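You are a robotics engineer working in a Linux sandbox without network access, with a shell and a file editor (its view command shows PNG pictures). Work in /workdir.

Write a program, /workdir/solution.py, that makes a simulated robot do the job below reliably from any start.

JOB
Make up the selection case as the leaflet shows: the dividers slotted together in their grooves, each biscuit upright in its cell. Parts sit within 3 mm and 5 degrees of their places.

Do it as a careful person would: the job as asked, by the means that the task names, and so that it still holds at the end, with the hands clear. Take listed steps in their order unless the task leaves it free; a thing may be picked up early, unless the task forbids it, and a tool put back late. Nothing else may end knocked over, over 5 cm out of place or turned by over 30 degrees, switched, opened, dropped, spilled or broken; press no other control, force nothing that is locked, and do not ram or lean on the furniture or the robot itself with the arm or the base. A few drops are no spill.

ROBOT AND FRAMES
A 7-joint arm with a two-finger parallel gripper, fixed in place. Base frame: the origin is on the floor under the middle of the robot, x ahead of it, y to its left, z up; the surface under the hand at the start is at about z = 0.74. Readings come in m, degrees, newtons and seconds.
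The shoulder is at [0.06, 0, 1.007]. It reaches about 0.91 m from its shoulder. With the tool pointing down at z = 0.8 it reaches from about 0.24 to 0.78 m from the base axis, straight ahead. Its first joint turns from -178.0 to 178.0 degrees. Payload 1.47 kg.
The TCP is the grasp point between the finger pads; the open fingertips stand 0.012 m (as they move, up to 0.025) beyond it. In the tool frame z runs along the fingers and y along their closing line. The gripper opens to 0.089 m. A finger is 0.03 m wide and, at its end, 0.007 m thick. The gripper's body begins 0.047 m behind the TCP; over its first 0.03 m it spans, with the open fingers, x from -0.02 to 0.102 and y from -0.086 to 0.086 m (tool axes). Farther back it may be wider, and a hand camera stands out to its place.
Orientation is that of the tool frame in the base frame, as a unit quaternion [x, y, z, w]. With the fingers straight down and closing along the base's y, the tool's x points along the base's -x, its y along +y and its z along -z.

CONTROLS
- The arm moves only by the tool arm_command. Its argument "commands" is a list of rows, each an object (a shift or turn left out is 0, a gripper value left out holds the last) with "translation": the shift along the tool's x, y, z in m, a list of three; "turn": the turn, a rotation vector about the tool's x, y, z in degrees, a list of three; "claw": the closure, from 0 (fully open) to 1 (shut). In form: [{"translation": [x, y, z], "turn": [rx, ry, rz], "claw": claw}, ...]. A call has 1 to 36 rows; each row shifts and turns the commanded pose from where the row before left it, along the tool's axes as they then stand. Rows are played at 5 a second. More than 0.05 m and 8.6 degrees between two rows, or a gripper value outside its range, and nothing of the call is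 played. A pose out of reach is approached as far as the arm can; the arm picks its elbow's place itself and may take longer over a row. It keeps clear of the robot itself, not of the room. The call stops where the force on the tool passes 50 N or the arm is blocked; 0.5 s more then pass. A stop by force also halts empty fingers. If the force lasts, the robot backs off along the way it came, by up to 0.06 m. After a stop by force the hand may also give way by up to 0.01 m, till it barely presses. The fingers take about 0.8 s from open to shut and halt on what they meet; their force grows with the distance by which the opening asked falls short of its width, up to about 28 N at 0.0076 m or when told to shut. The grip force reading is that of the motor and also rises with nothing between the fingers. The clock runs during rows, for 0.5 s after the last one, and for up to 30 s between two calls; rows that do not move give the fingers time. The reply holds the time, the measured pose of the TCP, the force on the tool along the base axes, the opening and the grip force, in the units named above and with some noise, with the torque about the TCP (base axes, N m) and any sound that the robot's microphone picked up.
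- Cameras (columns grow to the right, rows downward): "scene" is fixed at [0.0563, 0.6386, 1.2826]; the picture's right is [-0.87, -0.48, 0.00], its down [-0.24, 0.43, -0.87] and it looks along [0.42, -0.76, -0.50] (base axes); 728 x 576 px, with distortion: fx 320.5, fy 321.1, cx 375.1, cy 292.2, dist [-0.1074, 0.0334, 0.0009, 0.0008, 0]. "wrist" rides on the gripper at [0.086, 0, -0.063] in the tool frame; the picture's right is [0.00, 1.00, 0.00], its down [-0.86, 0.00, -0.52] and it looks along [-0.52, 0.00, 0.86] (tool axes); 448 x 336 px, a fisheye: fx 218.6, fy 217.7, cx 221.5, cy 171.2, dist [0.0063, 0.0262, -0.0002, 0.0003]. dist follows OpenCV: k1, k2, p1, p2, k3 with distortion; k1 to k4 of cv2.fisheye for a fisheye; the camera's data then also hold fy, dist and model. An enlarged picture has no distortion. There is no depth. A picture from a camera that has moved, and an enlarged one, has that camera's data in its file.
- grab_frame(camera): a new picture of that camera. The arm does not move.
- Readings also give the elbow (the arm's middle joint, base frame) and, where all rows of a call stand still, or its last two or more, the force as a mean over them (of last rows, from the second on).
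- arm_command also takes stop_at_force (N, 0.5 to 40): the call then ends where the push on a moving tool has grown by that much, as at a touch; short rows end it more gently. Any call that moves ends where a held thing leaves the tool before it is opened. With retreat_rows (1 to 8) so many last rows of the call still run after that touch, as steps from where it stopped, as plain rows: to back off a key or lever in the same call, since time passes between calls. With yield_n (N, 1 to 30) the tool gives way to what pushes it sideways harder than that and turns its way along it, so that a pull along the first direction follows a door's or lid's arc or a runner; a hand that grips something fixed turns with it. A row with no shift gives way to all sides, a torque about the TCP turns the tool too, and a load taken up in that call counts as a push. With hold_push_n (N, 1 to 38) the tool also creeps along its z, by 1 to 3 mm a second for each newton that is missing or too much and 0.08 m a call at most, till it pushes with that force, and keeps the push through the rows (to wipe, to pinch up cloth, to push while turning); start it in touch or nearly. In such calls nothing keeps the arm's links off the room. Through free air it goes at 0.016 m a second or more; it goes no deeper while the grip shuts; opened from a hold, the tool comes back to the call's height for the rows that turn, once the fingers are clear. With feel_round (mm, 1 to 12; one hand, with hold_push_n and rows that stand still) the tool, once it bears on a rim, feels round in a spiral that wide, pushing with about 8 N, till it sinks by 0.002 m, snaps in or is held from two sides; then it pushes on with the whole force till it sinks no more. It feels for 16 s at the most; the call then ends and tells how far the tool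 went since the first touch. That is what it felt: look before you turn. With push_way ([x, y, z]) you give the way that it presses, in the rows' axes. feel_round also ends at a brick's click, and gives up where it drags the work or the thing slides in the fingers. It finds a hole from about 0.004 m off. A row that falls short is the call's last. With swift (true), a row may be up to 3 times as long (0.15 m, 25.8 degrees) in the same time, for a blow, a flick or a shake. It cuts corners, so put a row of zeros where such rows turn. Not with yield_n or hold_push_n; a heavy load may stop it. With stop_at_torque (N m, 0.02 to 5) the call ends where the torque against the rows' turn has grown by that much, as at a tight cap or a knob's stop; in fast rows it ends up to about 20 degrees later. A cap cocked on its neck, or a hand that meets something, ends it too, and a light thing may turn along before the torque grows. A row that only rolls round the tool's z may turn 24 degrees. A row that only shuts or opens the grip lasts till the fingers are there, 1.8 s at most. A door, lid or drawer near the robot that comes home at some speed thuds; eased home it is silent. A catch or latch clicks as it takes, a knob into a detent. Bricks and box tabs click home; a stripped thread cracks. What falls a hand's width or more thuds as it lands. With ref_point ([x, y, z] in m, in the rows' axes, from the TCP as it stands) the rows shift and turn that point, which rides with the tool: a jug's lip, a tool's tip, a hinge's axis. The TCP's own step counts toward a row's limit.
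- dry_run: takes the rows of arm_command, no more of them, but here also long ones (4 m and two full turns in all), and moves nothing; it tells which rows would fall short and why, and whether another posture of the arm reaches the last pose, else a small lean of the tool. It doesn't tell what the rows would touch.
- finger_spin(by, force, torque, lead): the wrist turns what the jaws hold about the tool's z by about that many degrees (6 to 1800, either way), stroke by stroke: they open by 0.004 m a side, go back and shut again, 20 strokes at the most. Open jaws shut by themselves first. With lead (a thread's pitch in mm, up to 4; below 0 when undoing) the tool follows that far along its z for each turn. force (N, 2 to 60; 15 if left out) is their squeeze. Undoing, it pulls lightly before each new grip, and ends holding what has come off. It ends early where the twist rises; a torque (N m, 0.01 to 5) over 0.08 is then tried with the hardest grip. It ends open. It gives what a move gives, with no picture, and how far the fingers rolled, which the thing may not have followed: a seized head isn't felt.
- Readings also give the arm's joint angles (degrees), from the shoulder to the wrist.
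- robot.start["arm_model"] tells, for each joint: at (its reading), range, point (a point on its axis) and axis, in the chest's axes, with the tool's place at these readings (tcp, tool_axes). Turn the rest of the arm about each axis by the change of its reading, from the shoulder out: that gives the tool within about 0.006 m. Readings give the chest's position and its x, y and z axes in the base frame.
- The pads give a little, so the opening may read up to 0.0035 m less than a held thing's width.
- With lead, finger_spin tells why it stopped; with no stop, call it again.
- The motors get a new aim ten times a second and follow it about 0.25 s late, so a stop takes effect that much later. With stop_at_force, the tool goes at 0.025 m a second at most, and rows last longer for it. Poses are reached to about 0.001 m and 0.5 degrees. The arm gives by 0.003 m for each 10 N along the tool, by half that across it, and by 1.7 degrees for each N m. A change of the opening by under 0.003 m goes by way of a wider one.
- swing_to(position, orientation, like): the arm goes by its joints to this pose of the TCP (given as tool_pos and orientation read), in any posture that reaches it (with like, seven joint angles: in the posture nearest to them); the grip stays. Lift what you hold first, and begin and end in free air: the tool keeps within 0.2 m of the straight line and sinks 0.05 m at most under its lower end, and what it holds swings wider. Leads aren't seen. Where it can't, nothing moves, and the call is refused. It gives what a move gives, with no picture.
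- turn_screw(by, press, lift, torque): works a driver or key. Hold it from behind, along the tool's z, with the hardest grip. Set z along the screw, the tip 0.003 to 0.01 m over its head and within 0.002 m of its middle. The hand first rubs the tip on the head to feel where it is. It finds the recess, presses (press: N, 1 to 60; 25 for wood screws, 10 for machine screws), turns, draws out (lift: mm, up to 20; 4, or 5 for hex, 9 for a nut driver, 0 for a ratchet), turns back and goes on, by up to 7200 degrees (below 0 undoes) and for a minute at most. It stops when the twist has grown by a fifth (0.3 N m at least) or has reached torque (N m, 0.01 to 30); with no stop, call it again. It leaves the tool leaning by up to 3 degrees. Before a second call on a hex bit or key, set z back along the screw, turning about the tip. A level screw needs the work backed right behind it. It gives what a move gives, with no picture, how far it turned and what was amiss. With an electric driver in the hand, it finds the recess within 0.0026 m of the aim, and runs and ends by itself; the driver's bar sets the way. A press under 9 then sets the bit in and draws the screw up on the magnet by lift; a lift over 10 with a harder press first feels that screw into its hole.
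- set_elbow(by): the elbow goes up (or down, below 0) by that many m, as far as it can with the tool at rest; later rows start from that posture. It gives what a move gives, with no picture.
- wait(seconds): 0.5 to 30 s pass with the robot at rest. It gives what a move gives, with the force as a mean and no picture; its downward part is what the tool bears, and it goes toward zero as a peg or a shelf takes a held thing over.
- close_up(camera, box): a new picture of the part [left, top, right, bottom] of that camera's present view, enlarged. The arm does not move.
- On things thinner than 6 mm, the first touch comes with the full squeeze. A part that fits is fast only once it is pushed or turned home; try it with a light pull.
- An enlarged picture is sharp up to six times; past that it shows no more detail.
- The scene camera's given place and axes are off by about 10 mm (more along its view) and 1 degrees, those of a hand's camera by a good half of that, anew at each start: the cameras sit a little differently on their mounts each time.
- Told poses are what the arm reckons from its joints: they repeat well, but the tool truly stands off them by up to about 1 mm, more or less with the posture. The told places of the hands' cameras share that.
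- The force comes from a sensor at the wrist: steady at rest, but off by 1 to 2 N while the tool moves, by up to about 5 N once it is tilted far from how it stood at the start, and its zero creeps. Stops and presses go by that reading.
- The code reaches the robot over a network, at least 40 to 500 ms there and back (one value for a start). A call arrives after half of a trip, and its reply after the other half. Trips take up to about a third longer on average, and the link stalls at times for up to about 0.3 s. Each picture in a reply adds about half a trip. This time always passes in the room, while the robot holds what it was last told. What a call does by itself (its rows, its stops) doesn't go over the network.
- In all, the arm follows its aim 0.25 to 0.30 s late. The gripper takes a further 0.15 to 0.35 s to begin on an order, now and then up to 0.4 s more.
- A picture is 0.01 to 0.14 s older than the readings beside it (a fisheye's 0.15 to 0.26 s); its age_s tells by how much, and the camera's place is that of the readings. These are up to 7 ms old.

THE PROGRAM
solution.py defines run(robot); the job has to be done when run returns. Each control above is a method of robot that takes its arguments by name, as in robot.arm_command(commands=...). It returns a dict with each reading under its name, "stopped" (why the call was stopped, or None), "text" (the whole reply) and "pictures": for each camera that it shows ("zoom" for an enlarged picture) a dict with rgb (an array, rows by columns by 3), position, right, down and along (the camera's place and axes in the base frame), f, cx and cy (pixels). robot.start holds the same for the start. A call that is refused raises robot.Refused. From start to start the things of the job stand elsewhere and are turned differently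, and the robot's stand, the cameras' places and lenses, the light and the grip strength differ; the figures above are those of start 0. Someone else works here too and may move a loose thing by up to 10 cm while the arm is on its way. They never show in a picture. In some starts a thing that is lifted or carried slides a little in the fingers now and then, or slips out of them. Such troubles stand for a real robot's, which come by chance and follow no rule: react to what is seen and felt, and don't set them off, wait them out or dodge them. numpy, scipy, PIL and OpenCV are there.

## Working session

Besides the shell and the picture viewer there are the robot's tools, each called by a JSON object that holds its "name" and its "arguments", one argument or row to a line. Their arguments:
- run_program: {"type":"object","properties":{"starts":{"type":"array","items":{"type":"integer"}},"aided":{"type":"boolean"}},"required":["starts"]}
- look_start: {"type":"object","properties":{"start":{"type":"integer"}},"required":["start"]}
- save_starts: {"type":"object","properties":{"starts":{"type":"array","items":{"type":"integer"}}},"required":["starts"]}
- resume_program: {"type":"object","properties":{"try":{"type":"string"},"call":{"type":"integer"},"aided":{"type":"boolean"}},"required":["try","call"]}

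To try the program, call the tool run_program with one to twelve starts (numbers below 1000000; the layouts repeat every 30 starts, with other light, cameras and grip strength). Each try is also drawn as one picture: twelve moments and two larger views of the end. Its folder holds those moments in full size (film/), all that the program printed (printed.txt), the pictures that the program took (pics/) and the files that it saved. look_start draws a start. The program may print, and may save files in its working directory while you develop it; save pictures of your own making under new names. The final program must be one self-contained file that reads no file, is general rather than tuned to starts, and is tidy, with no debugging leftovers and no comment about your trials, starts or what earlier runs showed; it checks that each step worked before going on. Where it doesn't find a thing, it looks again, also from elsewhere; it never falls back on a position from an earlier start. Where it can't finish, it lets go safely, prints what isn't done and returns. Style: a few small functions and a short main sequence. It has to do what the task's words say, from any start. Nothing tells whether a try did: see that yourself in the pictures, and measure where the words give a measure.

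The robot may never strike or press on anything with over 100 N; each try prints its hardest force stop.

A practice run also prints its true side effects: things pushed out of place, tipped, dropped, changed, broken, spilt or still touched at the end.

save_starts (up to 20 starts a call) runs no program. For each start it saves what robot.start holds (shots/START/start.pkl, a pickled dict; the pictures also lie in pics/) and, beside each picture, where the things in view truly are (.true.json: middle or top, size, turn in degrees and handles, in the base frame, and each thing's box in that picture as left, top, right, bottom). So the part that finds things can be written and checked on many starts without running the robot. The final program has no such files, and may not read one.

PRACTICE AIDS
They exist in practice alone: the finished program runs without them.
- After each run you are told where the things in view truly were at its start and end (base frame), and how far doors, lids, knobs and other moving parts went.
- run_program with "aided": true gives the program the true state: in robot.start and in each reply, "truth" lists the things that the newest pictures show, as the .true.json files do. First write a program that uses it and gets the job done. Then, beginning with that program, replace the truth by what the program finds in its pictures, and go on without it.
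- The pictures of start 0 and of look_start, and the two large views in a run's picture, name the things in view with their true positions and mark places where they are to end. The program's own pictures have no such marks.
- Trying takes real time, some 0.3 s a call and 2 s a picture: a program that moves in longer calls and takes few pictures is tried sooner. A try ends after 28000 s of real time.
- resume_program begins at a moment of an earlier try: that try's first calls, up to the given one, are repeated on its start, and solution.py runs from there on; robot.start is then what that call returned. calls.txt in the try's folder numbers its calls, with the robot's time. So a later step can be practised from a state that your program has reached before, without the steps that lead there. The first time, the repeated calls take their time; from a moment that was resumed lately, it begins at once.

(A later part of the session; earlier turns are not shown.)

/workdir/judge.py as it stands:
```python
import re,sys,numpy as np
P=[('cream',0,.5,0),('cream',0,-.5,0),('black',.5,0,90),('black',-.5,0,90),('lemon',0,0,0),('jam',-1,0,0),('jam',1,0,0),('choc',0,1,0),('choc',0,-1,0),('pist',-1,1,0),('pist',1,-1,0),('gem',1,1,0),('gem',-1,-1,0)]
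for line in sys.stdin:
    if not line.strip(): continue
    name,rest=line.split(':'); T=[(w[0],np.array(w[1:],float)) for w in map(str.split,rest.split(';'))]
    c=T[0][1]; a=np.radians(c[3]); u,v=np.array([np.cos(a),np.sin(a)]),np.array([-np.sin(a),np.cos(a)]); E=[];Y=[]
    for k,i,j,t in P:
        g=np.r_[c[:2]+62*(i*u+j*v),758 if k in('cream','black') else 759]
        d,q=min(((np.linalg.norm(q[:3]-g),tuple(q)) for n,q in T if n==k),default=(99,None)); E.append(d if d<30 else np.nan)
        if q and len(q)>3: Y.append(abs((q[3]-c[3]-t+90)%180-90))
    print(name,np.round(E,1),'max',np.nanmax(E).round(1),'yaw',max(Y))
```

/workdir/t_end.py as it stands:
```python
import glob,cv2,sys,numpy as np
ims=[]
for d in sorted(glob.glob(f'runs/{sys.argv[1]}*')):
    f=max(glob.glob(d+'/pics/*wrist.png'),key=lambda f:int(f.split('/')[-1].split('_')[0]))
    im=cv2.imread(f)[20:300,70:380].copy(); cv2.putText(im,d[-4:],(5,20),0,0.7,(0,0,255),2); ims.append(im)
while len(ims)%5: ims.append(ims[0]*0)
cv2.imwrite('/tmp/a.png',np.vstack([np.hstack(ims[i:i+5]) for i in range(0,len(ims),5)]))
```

View /tmp/a.png

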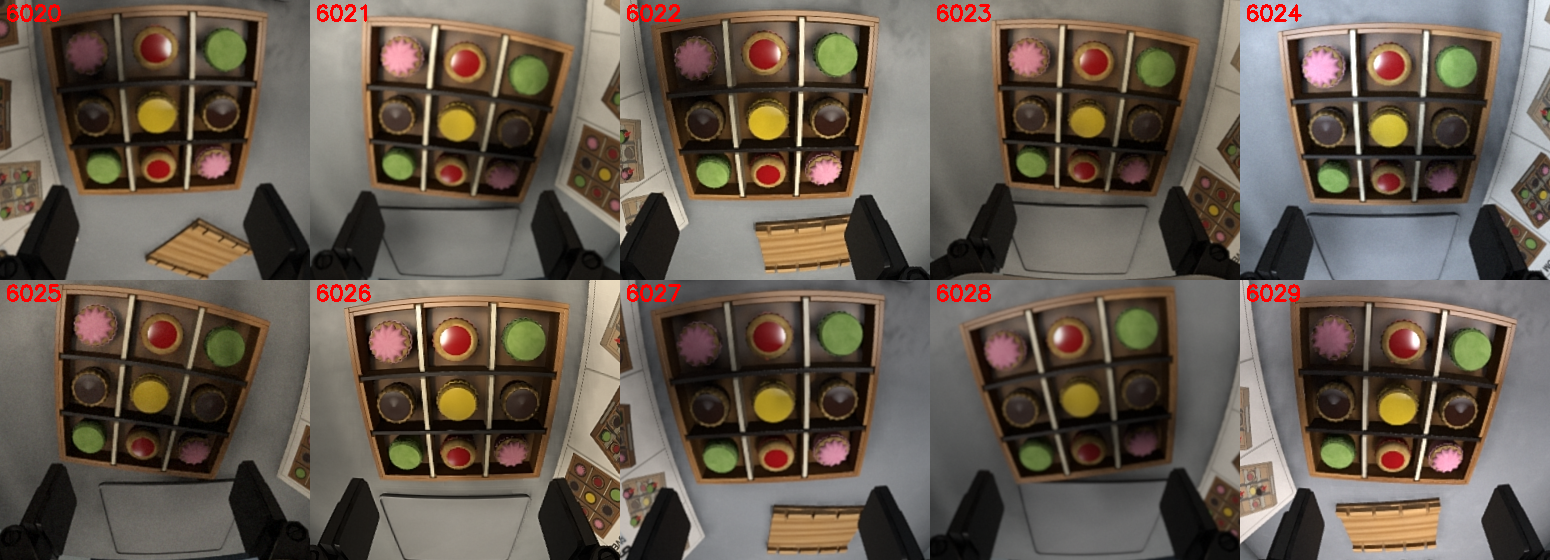

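{"name": "run_program", "arguments": {
  "starts": [6030,6031,6032,6033,6034,6035,6036,6037,6038,6039]
}}

```text
start 6030: the program ran to its end; ended at 693 s after 426 calls; force stops 0; side effects: none; picture: runs/067_start6030/film.png
truly, at the start (base frame, m): selection case middle [0.597, 0.047, 0.755], turned -98.0 degrees; cream divider middle [0.568, 0.287, 0.76], turned -66.0 degrees; cream divider middle [0.605, 0.303, 0.76], turned -66.0 degrees; black divider middle [0.641, 0.319, 0.76], turned -66.0 degrees; black divider middle [0.678, 0.335, 0.76], turned -66.0 degrees; iced gem middle [0.652, -0.277, 0.757], turned 69.0 degrees; chocolate cup middle [0.36, 0.091, 0.754], turned -144.0 degrees; pistachio macaron middle [0.786, -0.192, 0.754], turned 39.0 degrees; jam drop middle [0.329, -0.243, 0.754], turned 66.0 degrees; lemon round middle [0.82, -0.29, 0.754], turned -80.0 degrees; jam drop middle [0.529, -0.131, 0.757], turned -56.0 degrees; pistachio macaron middle [0.687, -0.13, 0.757], turned -33.0 degrees; chocolate cup middle [0.402, -0.166, 0.754], turned 4.0 degrees; iced gem middle [0.412, -0.012, 0.754], turned 157.0 degrees; fuse cap middle [0.528, 0.461, 0.751], turned 90.0 degrees; palm grip middle [0.468, 0.521, 0.753], turned 90.0 degrees
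truly, at the end (base frame, m): selection case middle [0.597, 0.047, 0.755], turned -98.0 degrees; cream divider middle [0.567, 0.051, 0.758], turned -98.0 degrees; cream divider middle [0.628, 0.043, 0.758], turned -98.0 degrees; black divider middle [0.601, 0.077, 0.758], turned -8.0 degrees; black divider middle [0.593, 0.017, 0.758], turned -8.0 degrees; iced gem middle [0.545, 0.117, 0.759], turned 62.0 degrees; chocolate cup middle [0.659, 0.039, 0.759], turned -153.0 degrees; pistachio macaron middle [0.668, 0.1, 0.759], turned 114.0 degrees; jam drop middle [0.589, -0.014, 0.759], turned 58.0 degrees; lemon round middle [0.596, 0.047, 0.759], turned -87.0 degrees; jam drop middle [0.606, 0.109, 0.759], turned -64.0 degrees; pistachio macaron middle [0.527, -0.006, 0.759], turned -41.0 degrees; chocolate cup middle [0.536, 0.056, 0.759], turned -3.0 degrees; iced gem middle [0.65, -0.022, 0.759], turned 149.0 degrees; baking tray middle [0.593, -0.202, 0.744], turned -90.0 degrees
chocolate biscuit for place (0, 1): stopped in row 11: the held thing left the tool; the commanded pose is now the measured one
pistachio biscuit for place (1, -1): the fingers did not get hold of it
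The selection case is made up.

start 6031: the program ran to its end; ended at 527 s after 352 calls; force stops 0; side effects: none; picture: runs/067_start6031/film.png
truly, at the start (base frame, m): selection case middle [0.594, 0.262, 0.755], turned -94.0 degrees; cream divider middle [0.533, 0.494, 0.76], turned -97.0 degrees; cream divider middle [0.572, 0.489, 0.76], turned -97.0 degrees; black divider middle [0.612, 0.484, 0.76], turned -97.0 degrees; black divider middle [0.652, 0.48, 0.76], turned -97.0 degrees; iced gem middle [0.428, 0.309, 0.754], turned 7.0 degrees; chocolate cup middle [0.356, 0.217, 0.754], turned -145.0 degrees; pistachio macaron middle [0.508, 0.075, 0.757], turned 169.0 degrees; jam drop middle [0.587, -0.146, 0.754], turned -158.0 degrees; lemon round middle [0.729, -0.124, 0.754], turned 49.0 degrees; jam drop middle [0.374, 0.059, 0.754], turned -135.0 degrees; pistachio macaron middle [0.764, -0.036, 0.754], turned 180.0 degrees; chocolate cup middle [0.434, -0.073, 0.754], turned -74.0 degrees; iced gem middle [0.607, 0.052, 0.757], turned 152.0 degrees; baking tray middle [0.593, -0.002, 0.744], turned -90.0 degrees; selection leaflet middle [0.834, 0.222, 0.873], turned -92.0 degrees
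truly, at the end (base frame, m): selection case middle [0.594, 0.262, 0.755], turned -94.0 degrees; cream divider middle [0.562, 0.264, 0.758], turned -94.0 degrees; cream divider middle [0.625, 0.26, 0.758], turned -94.0 degrees; black divider middle [0.592, 0.231, 0.758], turned 176.0 degrees; black divider middle [0.596, 0.294, 0.758], turned 176.0 degrees; iced gem middle [0.535, 0.328, 0.759], turned 6.0 degrees; chocolate cup middle [0.532, 0.266, 0.759], turned -149.0 degrees; pistachio macaron middle [0.528, 0.206, 0.759], turned 165.0 degrees; jam drop middle [0.598, 0.325, 0.759], turned -163.0 degrees; lemon round middle [0.593, 0.263, 0.759], turned 46.0 degrees; jam drop middle [0.59, 0.201, 0.759], turned -139.0 degrees; pistachio macaron middle [0.66, 0.32, 0.759], turned -165.0 degrees; chocolate cup middle [0.656, 0.258, 0.759], turned -79.0 degrees; iced gem middle [0.651, 0.197, 0.759], turned 145.0 degrees; baking tray middle [0.593, -0.002, 0.744], turned -90.0 degrees
pistachio biscuit for place (1, -1): stopped in row 5: the held thing left the tool; the commanded pose is now the measured one
The selection case is made up.

start 6032: the program ran to its end; ended at 504 s after 348 calls; force stops 0; side effects: none; picture: runs/067_start6032/film.png
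truly, at the start (base frame, m): selection case middle [0.611, 0.048, 0.755], turned -78.0 degrees; cream divider middle [0.566, 0.282, 0.76], turned -85.0 degrees; cream divider middle [0.606, 0.286, 0.76], turned -85.0 degrees; black divider middle [0.645, 0.289, 0.76], turned -85.0 degrees; black divider middle [0.685, 0.293, 0.76], turned -85.0 degrees; iced gem middle [0.369, -0.186, 0.754], turned -41.0 degrees; chocolate cup middle [0.398, -0.309, 0.754], turned -53.0 degrees; pistachio macaron middle [0.536, -0.273, 0.757], turned 110.0 degrees; jam drop middle [0.415, -0.095, 0.754], turned 74.0 degrees; lemon round middle [0.63, -0.284, 0.757], turned -7.0 degrees; jam drop middle [0.856, -0.209, 0.754], turned 109.0 degrees; pistachio macaron middle [0.428, 0.124, 0.754], turned -31.0 degrees; chocolate cup middle [0.443, 0.034, 0.754], turned 13.0 degrees; iced gem middle [0.596, -0.198, 0.757], turned 102.0 degrees; divider rack middle [0.625, 0.287, 0.748], turned -85.0 degrees; fuse cap middle [0.528, 0.461, 0.751], turned 90.0 degrees
truly, at the end (base frame, m): selection case middle [0.609, 0.048, 0.755], turned -78.0 degrees; cream divider middle [0.578, 0.041, 0.758], turned -78.0 degrees; cream divider middle [0.639, 0.055, 0.758], turned -78.0 degrees; black divider middle [0.615, 0.017, 0.758], turned -168.0 degrees; black divider middle [0.602, 0.078, 0.758], turned 12.0 degrees; iced gem middle [0.683, 0.0, 0.759], turned -28.0 degrees; chocolate cup middle [0.67, 0.061, 0.759], turned -43.0 degrees; pistachio macaron middle [0.656, 0.122, 0.759], turned -178.0 degrees; jam drop middle [0.597, 0.108, 0.759], turned 87.0 degrees; lemon round middle [0.609, 0.049, 0.759], turned 68.0 degrees; jam drop middle [0.622, -0.012, 0.759], turned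 172.0 degrees; pistachio macaron middle [0.561, -0.026, 0.759], turned -21.0 degrees; chocolate cup middle [0.548, 0.035, 0.759], turned 24.0 degrees; iced gem middle [0.535, 0.095, 0.759], turned 114.0 degrees; baking tray middle [0.593, -0.202, 0.744], turned -90.0 degrees; selection leaflet middle [0.848, 0.055, 0.873], turned -90.0 degrees
The selection case is made up.

start 6033: the program ran to its end; ended at 555 s after 360 calls; force stops 0; side effects: none; picture: runs/067_start6033/film.png
truly, at the start (base frame, m): selection case middle [0.52, 0.055, 0.755], turned -79.0 degrees; cream divider middle [0.585, 0.308, 0.76], turned -103.0 degrees; cream divider middle [0.624, 0.299, 0.76], turned -103.0 degrees; black divider middle [0.663, 0.29, 0.76], turned -103.0 degrees; black divider middle [0.702, 0.281, 0.76], turned -103.0 degrees; iced gem middle [0.594, -0.185, 0.757], turned 3.0 degrees; chocolate cup middle [0.52, -0.132, 0.757], turned 127.0 degrees; pistachio macaron middle [0.671, -0.114, 0.757], turned -133.0 degrees; jam drop middle [0.804, -0.248, 0.754], turned -8.0 degrees; lemon round middle [0.546, -0.256, 0.757], turned -115.0 degrees; jam drop middle [0.689, -0.026, 0.754], turned -131.0 degrees; pistachio macaron middle [0.575, -0.338, 0.754], turned 118.0 degrees; chocolate cup middle [0.365, -0.284, 0.754], turned 36.0 degrees; iced gem middle [0.397, -0.108, 0.754], turned 75.0 degrees; baking tray middle [0.593, -0.202, 0.744], turned -90.0 degrees
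truly, at the end (base frame, m): selection case middle [0.521, 0.054, 0.755], turned -79.0 degrees; cream divider middle [0.49, 0.048, 0.758], turned -79.0 degrees; cream divider middle [0.551, 0.06, 0.758], turned -79.0 degrees; black divider middle [0.526, 0.023, 0.758], turned -169.0 degrees; black divider middle [0.515, 0.084, 0.758], turned 11.0 degrees; iced gem middle [0.448, 0.104, 0.759], turned 65.0 degrees; chocolate cup middle [0.461, 0.043, 0.759], turned -160.0 degrees; pistachio macaron middle [0.472, -0.019, 0.759], turned -121.0 degrees; jam drop middle [0.51, 0.115, 0.759], turned -67.0 degrees; lemon round middle [0.522, 0.054, 0.759], turned -45.0 degrees; jam drop middle [0.532, -0.007, 0.759], turned -120.0 degrees; pistachio macaron middle [0.571, 0.128, 0.759], turned 131.0 degrees; chocolate cup middle [0.581, 0.066, 0.759], turned 46.0 degrees; iced gem middle [0.594, 0.005, 0.759], turned 87.0 degrees; baking tray middle [0.593, -0.202, 0.744], turned -90.0 degrees; selection leaflet middle [0.869, 0.041, 0.873], turned -88.0 degrees
The selection case is made up.

start 6034: the program ran to its end; ended at 743 s after 463 calls; force stops 0; side effects: none; picture: runs/067_start6034/film.png
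truly, at the start (base frame, m): selection case middle [0.583, 0.085, 0.755], turned -89.0 degrees; cream divider middle [0.523, 0.304, 0.76], turned -60.0 degrees; cream divider middle [0.558, 0.324, 0.76], turned -60.0 degrees; black divider middle [0.593, 0.344, 0.76], turned -60.0 degrees; black divider middle [0.627, 0.364, 0.76], turned -60.0 degrees; iced gem middle [0.581, -0.158, 0.757], turned 78.0 degrees; chocolate cup middle [0.349, -0.233, 0.754], turned 18.0 degrees; pistachio macaron middle [0.649, -0.211, 0.757], turned 101.0 degrees; jam drop middle [0.57, -0.24, 0.757], turned 124.0 degrees; lemon round middle [0.764, -0.16, 0.754], turned 139.0 degrees; jam drop middle [0.383, 0.074, 0.754], turned 130.0 degrees; pistachio macaron middle [0.753, -0.279, 0.754], turned -117.0 degrees; chocolate cup middle [0.4, -0.012, 0.754], turned 108.0 degrees; iced gem middle [0.511, -0.17, 0.757], turned -15.0 degrees; baking tray middle [0.593, -0.152, 0.744], turned -90.0 degrees
truly, at the end (base frame, m): selection case middle [0.583, 0.085, 0.755], turned -89.0 degrees; cream divider middle [0.552, 0.085, 0.758], turned -89.0 degrees; cream divider middle [0.614, 0.086, 0.758], turned 91.0 degrees; black divider middle [0.584, 0.054, 0.758], turned 1.0 degrees; black divider middle [0.583, 0.116, 0.758], turned 1.0 degrees; iced gem middle [0.521, 0.145, 0.759], turned 80.0 degrees; chocolate cup middle [0.647, 0.086, 0.759], turned 18.0 degrees; pistachio macaron middle [0.522, 0.022, 0.759], turned -178.0 degrees; jam drop middle [0.581, 0.147, 0.759], turned 125.0 degrees; lemon round middle [0.585, 0.085, 0.759], turned -141.0 degrees; jam drop middle [0.584, 0.023, 0.759], turned 127.0 degrees; pistachio macaron middle [0.644, 0.148, 0.759],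 turned -34.0 degrees; chocolate cup middle [0.522, 0.083, 0.759], turned 108.0 degrees; iced gem middle [0.647, 0.024, 0.759], turned -12.0 degrees; baking tray middle [0.593, -0.152, 0.744], turned -90.0 degrees; selection leaflet middle [0.846, 0.111, 0.873], turned -89.0 degrees
cream divider for place (0, -0.5): stopped in row 8: the held thing left the tool; the commanded pose is now the measured one
jam biscuit for place (-1, 0): the fingers did not get hold of it
gem biscuit for place (1, 1): stopped in row 10: the held thing left the tool; the commanded pose is now the measured one
gem biscuit for place (1, 1): the fingers did not get hold of it
The selection case is made up.

start 6035: the program ran to its end; ended at 947 s after 554 calls; force stops 0; side effects: none; picture: runs/067_start6035/film.png
truly, at the start (base frame, m): selection case middle [0.596, 0.208, 0.755], turned -90.0 degrees; cream divider middle [0.469, 0.462, 0.76], turned -97.0 degrees; cream divider middle [0.508, 0.457, 0.76], turned -97.0 degrees; black divider middle [0.548, 0.452, 0.76], turned -97.0 degrees; black divider middle [0.588, 0.448, 0.76], turned -97.0 degrees; iced gem middle [0.439, 0.187, 0.754], turned 117.0 degrees; chocolate cup middle [0.331, 0.026, 0.754], turned 0.0 degrees; pistachio macaron middle [0.851, -0.171, 0.754], turned -107.0 degrees; jam drop middle [0.563, -0.135, 0.757], turned -44.0 degrees; lemon round middle [0.69, -0.106, 0.757], turned -84.0 degrees; jam drop middle [0.364, 0.123, 0.754], turned 131.0 degrees; pistachio macaron middle [0.669, 0.03, 0.757], turned 11.0 degrees; chocolate cup middle [0.521, -0.009, 0.757], turned 5.0 degrees; iced gem middle [0.419, -0.05, 0.754], turned 12.0 degrees; divider rack middle [0.528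, 0.455, 0.748], turned -97.0 degrees; fuse cap middle [0.528, 0.611, 0.751], turned 90.0 degrees
truly, at the end (base frame, m): selection case middle [0.596, 0.207, 0.755], turned -89.0 degrees; cream divider middle [0.565, 0.207, 0.758], turned 91.0 degrees; cream divider middle [0.627, 0.208, 0.758], turned -89.0 degrees; black divider middle [0.596, 0.176, 0.758], turned -179.0 degrees; chocolate cup middle [0.659, 0.207, 0.759], turned 0.0 degrees; lemon round middle [0.597, 0.208, 0.759], turned -5.0 degrees; jam drop middle [0.597, 0.145, 0.759], turned -159.0 degrees; pistachio macaron middle [0.535, 0.145, 0.759], turned 12.0 degrees; chocolate cup middle [0.534, 0.207, 0.759], turned 6.0 degrees; iced gem middle [0.658, 0.145, 0.759], turned 12.0 degrees; baking tray middle [0.594, -0.045, 0.744], turned -90.0 degrees
cream divider for place (0, 0.5): stopped in row 8: the held thing left the tool; the commanded pose is now the measured one
cream divider for place (0, 0.5): the fingers did not get hold of it
cream divider for place (0, 0.5): the fingers did not get hold of it
gem biscuit for place (-1, -1): stopped in row 10: the held thing left the tool; the commanded pose is now the measured one
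The selection case is made up.

start 6036: the program ran to its end; ended at 649 s after 361 calls; force stops 0; side effects: none; picture: runs/067_start6036/film.png
truly, at the start (base frame, m): selection case middle [0.504, 0.156, 0.755], turned -90.0 degrees; cream divider middle [0.552, 0.373, 0.76], turned -71.0 degrees; cream divider middle [0.589, 0.386, 0.76], turned -71.0 degrees; black divider middle [0.627, 0.399, 0.76], turned -71.0 degrees; black divider middle [0.665, 0.412, 0.76], turned -71.0 degrees; iced gem middle [0.86, -0.156, 0.754], turned 12.0 degrees; chocolate cup middle [0.676, 0.221, 0.754], turned 126.0 degrees; pistachio macaron middle [0.672, -0.164, 0.757], turned 44.0 degrees; jam drop middle [0.532, -0.108, 0.757], turned -142.0 degrees; lemon round middle [0.777, -0.128, 0.754], turned 124.0 degrees; jam drop middle [0.406, -0.119, 0.754], turned -163.0 degrees; pistachio macaron middle [0.431, -0.216, 0.754], turned -114.0 degrees; chocolate cup middle [0.614, -0.236, 0.754], turned 159.0 degrees; iced gem middle [0.396, -0.047, 0.754], turned -14.0 degrees; baking tray middle [0.593, -0.102, 0.744], turned -90.0 degrees; selection leaflet middle [0.863, 0.167, 0.873], turned -93.0 degrees
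truly, at the end (base frame, m): selection case middle [0.504, 0.156, 0.755], turned -90.0 degrees; cream divider middle [0.473, 0.157, 0.758], turned -90.0 degrees; cream divider middle [0.536, 0.156, 0.758], turned -90.0 degrees; black divider middle [0.504, 0.126, 0.758], turned 0.0 degrees; black divider middle [0.504, 0.188, 0.758], turned 180.0 degrees; iced gem middle [0.566, 0.094, 0.759], turned 11.0 degrees; chocolate cup middle [0.441, 0.157, 0.759], turned -153.0 degrees; pistachio macaron middle [0.443, 0.094, 0.759], turned 44.0 degrees; jam drop middle [0.504, 0.218, 0.759], turned -145.0 degrees; lemon round middle [0.504, 0.155, 0.759], turned 82.0 degrees; jam drop middle [0.505, 0.094, 0.759], turned -165.0 degrees; pistachio macaron middle [0.566, 0.219, 0.759], turned -114.0 degrees; chocolate cup middle [0.566, 0.156, 0.759], turned 159.0 degrees; iced gem middle [0.442, 0.218, 0.759], turned -12.0 degrees; baking tray middle [0.593, -0.102, 0.744], turned -90.0 degrees
The selection case is made up.

start 6037: the program ran to its end; ended at 579 s after 376 calls; force stops 0; side effects: none; picture: runs/067_start6037/film.png
truly, at the start (base frame, m): selection case middle [0.63, 0.256, 0.755], turned -87.0 degrees; cream divider middle [0.422, 0.475, 0.76], turned -70.0 degrees; cream divider middle [0.459, 0.489, 0.76], turned -70.0 degrees; black divider middle [0.497, 0.503, 0.76], turned -70.0 degrees; black divider middle [0.534, 0.517, 0.76], turned -70.0 degrees; iced gem middle [0.527, 0.069, 0.757], turned 131.0 degrees; chocolate cup middle [0.343, 0.077, 0.754], turned 148.0 degrees; pistachio macaron middle [0.59, 0.002, 0.757], turned -96.0 degrees; jam drop middle [0.561, -0.077, 0.757], turned -150.0 degrees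; lemon round middle [0.809, -0.048, 0.754], turned 48.0 degrees; jam drop middle [0.407, -0.048, 0.754], turned -66.0 degrees; pistachio macaron middle [0.38, 0.184, 0.754], turned 172.0 degrees; chocolate cup middle [0.604, 0.062, 0.757], turned 90.0 degrees; iced gem middle [0.657, -0.038, 0.757], turned -98.0 degrees; baking tray middle [0.593, -0.002, 0.744], turned -90.0 degrees
truly, at the end (base frame, m): selection case middle [0.63, 0.256, 0.755], turned -87.0 degrees; cream divider middle [0.599, 0.254, 0.758], turned -87.0 degrees; cream divider middle [0.661, 0.258, 0.758], turned -87.0 degrees; black divider middle [0.628, 0.287, 0.758], turned 3.0 degrees; black divider middle [0.632, 0.225, 0.758], turned 3.0 degrees; iced gem middle [0.696, 0.198, 0.759], turned 134.0 degrees; chocolate cup middle [0.692, 0.259, 0.759], turned 150.0 degrees; pistachio macaron middle [0.572, 0.191, 0.759], turned -95.0 degrees; jam drop middle [0.627, 0.318, 0.759], turned -146.0 degrees; lemon round middle [0.629, 0.256, 0.759], turned 124.0 degrees; jam drop middle [0.634, 0.195, 0.759], turned -63.0 degrees; pistachio macaron middle [0.688, 0.321, 0.759], turned 174.0 degrees; chocolate cup middle [0.569, 0.252, 0.759], turned 94.0 degrees; iced gem middle [0.566, 0.314, 0.759], turned -14.0 degrees; baking tray middle [0.593, -0.002, 0.744], turned -90.0 degrees
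lemon biscuit for place (0, 0): the fingers did not get hold of it
pistachio biscuit for place (1, -1): the fingers did not get hold of it
The selection case is made up.

start 6038: the program ran to its end; ended at 572 s after 341 calls; force stops 0; side effects: none; picture: runs/067_start6038/film.png
truly, at the start (base frame, m): selection case middle [0.499, 0.166, 0.755], turned -1.0 degrees; cream divider middle [0.572, 0.399, 0.76], turned -88.0 degrees; cream divider middle [0.612, 0.4, 0.76], turned -88.0 degrees; black divider middle [0.652, 0.402, 0.76], turned -88.0 degrees; black divider middle [0.692, 0.404, 0.76], turned -88.0 degrees; iced gem middle [0.361, -0.14, 0.754], turned 45.0 degrees; chocolate cup middle [0.576, -0.174, 0.757], turned -10.0 degrees; pistachio macaron middle [0.668, -0.053, 0.757], turned -175.0 degrees; jam drop middle [0.642, -0.179, 0.757], turned -67.0 degrees; lemon round middle [0.766, -0.236, 0.754], turned -168.0 degrees; jam drop middle [0.676, 0.105, 0.754], turned 20.0 degrees; pistachio macaron middle [0.552, -0.107, 0.757], turned 165.0 degrees; chocolate cup middle [0.44, -0.203, 0.754], turned 61.0 degrees; iced gem middle [0.817, -0.17, 0.754], turned -87.0 degrees; baking tray middle [0.593, -0.102, 0.744], turned -90.0 degrees
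truly, at the end (base frame, m): selection case middle [0.5, 0.165, 0.755], turned -1.0 degrees; cream divider middle [0.501, 0.196, 0.758], turned -1.0 degrees; cream divider middle [0.5, 0.134, 0.758], turned -1.0 degrees; black divider middle [0.469, 0.166, 0.758], turned -91.0 degrees; black divider middle [0.531, 0.164, 0.758], turned -91.0 degrees; iced gem middle [0.436, 0.105, 0.759], turned 44.0 degrees; chocolate cup middle [0.503, 0.227, 0.759], turned -12.0 degrees; pistachio macaron middle [0.561, 0.102, 0.759], turned -176.0 degrees; jam drop middle [0.562, 0.165, 0.759], turned -67.0 degrees; lemon round middle [0.499, 0.164, 0.759], turned -100.0 degrees; jam drop middle [0.438, 0.166, 0.759], turned 18.0 degrees; pistachio macaron middle [0.439, 0.229, 0.759], turned 165.0 degrees; chocolate cup middle [0.5, 0.104, 0.759], turned 58.0 degrees; iced gem middle [0.565, 0.226, 0.759], turned -9.0 degrees; baking tray middle [0.593, -0.102, 0.744], turned -90.0 degrees
The selection case is made up.

start 6039: the program ran to its end; ended at 562 s after 347 calls; force stops 0; side effects: none; picture: runs/067_start6039/film.png
truly, at the start (base frame, m): selection case middle [0.596, 0.163, 0.755], turned -96.0 degrees; cream divider middle [0.497, 0.385, 0.76], turned -80.0 degrees; cream divider middle [0.537, 0.391, 0.76], turned -80.0 degrees; black divider middle [0.576, 0.398, 0.76], turned -80.0 degrees; black divider middle [0.616, 0.405, 0.76], turned -80.0 degrees; iced gem middle [0.592, -0.176, 0.757], turned 99.0 degrees; chocolate cup middle [0.314, -0.107, 0.754], turned 136.0 degrees; pistachio macaron middle [0.533, -0.183, 0.757], turned 80.0 degrees; jam drop middle [0.762, -0.122, 0.754], turned 81.0 degrees; lemon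 round middle [0.87, -0.127, 0.754], turned -36.0 degrees; jam drop middle [0.408, 0.099, 0.754], turned -31.0 degrees; pistachio macaron middle [0.566, -0.08, 0.757], turned 44.0 degrees; chocolate cup middle [0.382, -0.001, 0.754], turned 41.0 degrees; iced gem middle [0.666, -0.032, 0.757], turned 26.0 degrees; baking tray middle [0.593, -0.102, 0.744], turned -90.0 degrees
truly, at the end (base frame, m): selection case middle [0.595, 0.164, 0.755], turned -96.0 degrees; cream divider middle [0.564, 0.167, 0.758], turned -96.0 degrees; cream divider middle [0.627, 0.16, 0.758], turned -96.0 degrees; black divider middle [0.592, 0.133, 0.758], turned -6.0 degrees; black divider middle [0.598, 0.194, 0.758], turned -6.0 degrees; iced gem middle [0.538, 0.232, 0.759], turned 94.0 degrees; chocolate cup middle [0.658, 0.158, 0.759], turned 131.0 degrees; pistachio macaron middle [0.528, 0.109, 0.759], turned 117.0 degrees; jam drop middle [0.59, 0.102, 0.759], turned 75.0 degrees; lemon round middle [0.595, 0.164, 0.759], turned 28.0 degrees; jam drop middle [0.601, 0.225, 0.759], turned -38.0 degrees; pistachio macaron middle [0.663, 0.219, 0.759], turned 38.0 degrees; chocolate cup middle [0.533, 0.171, 0.759], turned 35.0 degrees; iced gem middle [0.65, 0.097, 0.759], turned 21.0 degrees; baking tray middle [0.593, -0.102, 0.744], turned -90.0 degrees
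The selection case is made up.
```

```bash
cd /workdir && python3 judge.py <<'EOF'
6030:case 597 47 755 -98;cream 567 51 758 -98;cream 628 43 758 -98;black 601 77 758 -8;black 593 17 758 -8;gem 545 117 759;choc 659 39 759;pist 668 100 759;jam 589 -14 759;lemon 596 47 759;jam 606 109 759;pist 527 -6 759;choc 536 56 759;gem 650 -22 759
6031:case 594 262 755 -94;cream 562 264 758 -94;cream 625 260 758 -94;black 592 231 758 176;black 596 294 758 176;gem 535 328 759;choc 532 266 759;pist 528 206 759;jam 598 325 759;lemon 593 263 759;jam 590 201 759;pist 660 320 759;choc 656 258 759;gem 651 197 759
6032:case 609 48 755 -78;cream 578 41 758 -78;cream 639 55 758 -78;black 615 17 758 -168;black 602 78 758 12;gem 683 0 759;choc 670 61 759;pist 656 122 759;jam 597 108 759;lemon 609 49 759;jam 622 -12 759;pist 561 -26 759;choc 548 35 759;gem 535 95 759
6033:case 521 54 755 -79;cream 490 48 758 -79;cream 551 60 758 -79;black 526 23 758 -169;black 515 84 758 11;gem 448 104 759;choc 461 43 759;pist 472 -19 759;jam 510 115 759;lemon 522 54 759;jam 532 -7 759;pist 571 128 759;choc 581 66 759;gem 594 5 759
6034:case 583 85 755 -89;cream 552 85 758 -89;cream 614 86 758 91;black 584 54 758 1;black 583 116 758 1;gem 521 145 759;choc 647 86 759;pist 522 22 759;jam 581 147 759;lemon 585 85 759;jam 584 23 759;pist 644 148 759;choc 522 83 759;gem 647 24 759
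6035:case 596 207 755 -89;cream 565 207 758 91;cream 627 208 758 -89;black 596 176 758 -179;choc 659 207 759;lemon 597 208 759;jam 597 145 759;pist 535 145 759;choc 534 207 759;gem 658 145 759
6036:case 504 156 755 -90;cream 473 157 758 -90;cream 536 156 758 -90;black 504 126 758 0;black 504 188 758 180;gem 566 94 759;choc 441 157 759;pist 443 94 759;jam 504 218 759;lemon 504 155 759;jam 505 94 759;pist 566 219 759;choc 566 156 759;gem 442 218 759
6037:case 630 256 755 -87;cream 599 254 758 -87;cream 661 258 758 -87;black 628 287 758 3;black 632 225 758 3;gem 696 198 759;choc 692 259 759;pist 572 191 759;jam 627 318 759;lemon 629 256 759;jam 634 195 759;pist 688 321 759;choc 569 252 759;gem 566 314 759
6038:case 500 165 755 -1;cream 501 196 758 -1;cream 500 134 758 -1;black 469 166 758 -91;black 531 164 758 -91;gem 436 105 759;choc 503 227 759;pist 561 102 759;jam 562 165 759;lemon 499 164 759;jam 438 166 759;pist 439 229 759;choc 500 104 759;gem 565 226 759
6039:case 595 164 755 -96;cream 564 167 758 -96;cream 627 160 758 -96;black 592 133 758 -6;black 598 194 758 -6;gem 538 232 759;choc 658 158 759;pist 528 109 759;jam 590 102 759;lemon 595 164 759;jam 601 225 759;pist 663 219 759;choc 533 171 759;gem 650 97 759
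EOF
python3 t_end.py 067; ls runs/067_start6035/film | tail -4
```

```text
6030 [0.4 0.8 0.8 0.8 1.  0.7 0.7 0.9 0.5 1.  0.2 1.1 0.8] max 1.1 yaw 0.0
6031 [0.2 1.1 0.2 1.1 1.4 1.2 0.9 0.4 0.4 0.5 1.5 1.3 1.5] max 1.5 yaw 0.0
6032 [0.6 0.9 0.8 0.6 1.  1.1 0.7 0.4 0.4 0.9 0.5 0.5 0.9] max 1.1 yaw 0.0
6033 [0.4 0.6 1.1 0.4 1.  0.8 0.8 0.9 1.2 1.6 0.3 0.3 1. ] max 1.6 yaw 0.0
6034 [0.5 0.5 0.5 0.5 2.  0.9 0.1 2.  1.4 0.1 0.1 0.9 1.4] max 2.0 yaw 0.0
6035 [0.5 0.5 0.5 nan 1.4 nan 0.1 1.5 1.1 nan 1.1 1.5 nan] max 1.5 yaw 0.0
6036 [1.  1.  1.  1.  1.  0.  1.  0.  1.4 1.  1.  0.  0. ] max 1.4 yaw 0.0
6037 [0.4 0.4 0.4 0.4 1.  0.3 1.2 0.3 1.2 0.7 0.7 1.1 1.3] max 1.3 yaw 0.0
6038 [0.5 0.5 0.5 0.5 1.4 0.1 1.1 1.9 1.5 0.9 0.1 1.9 1.3] max 1.9 yaw 0.0
6039 [1.4 0.3 0.3 0.9 0.  0.8 1.5 1.4 0.6 0.2 1.2 1.2 1.8] max 1.8 yaw 0.0
08_618s.png
09_725s.png
10_847s.png
11_947s.png
```

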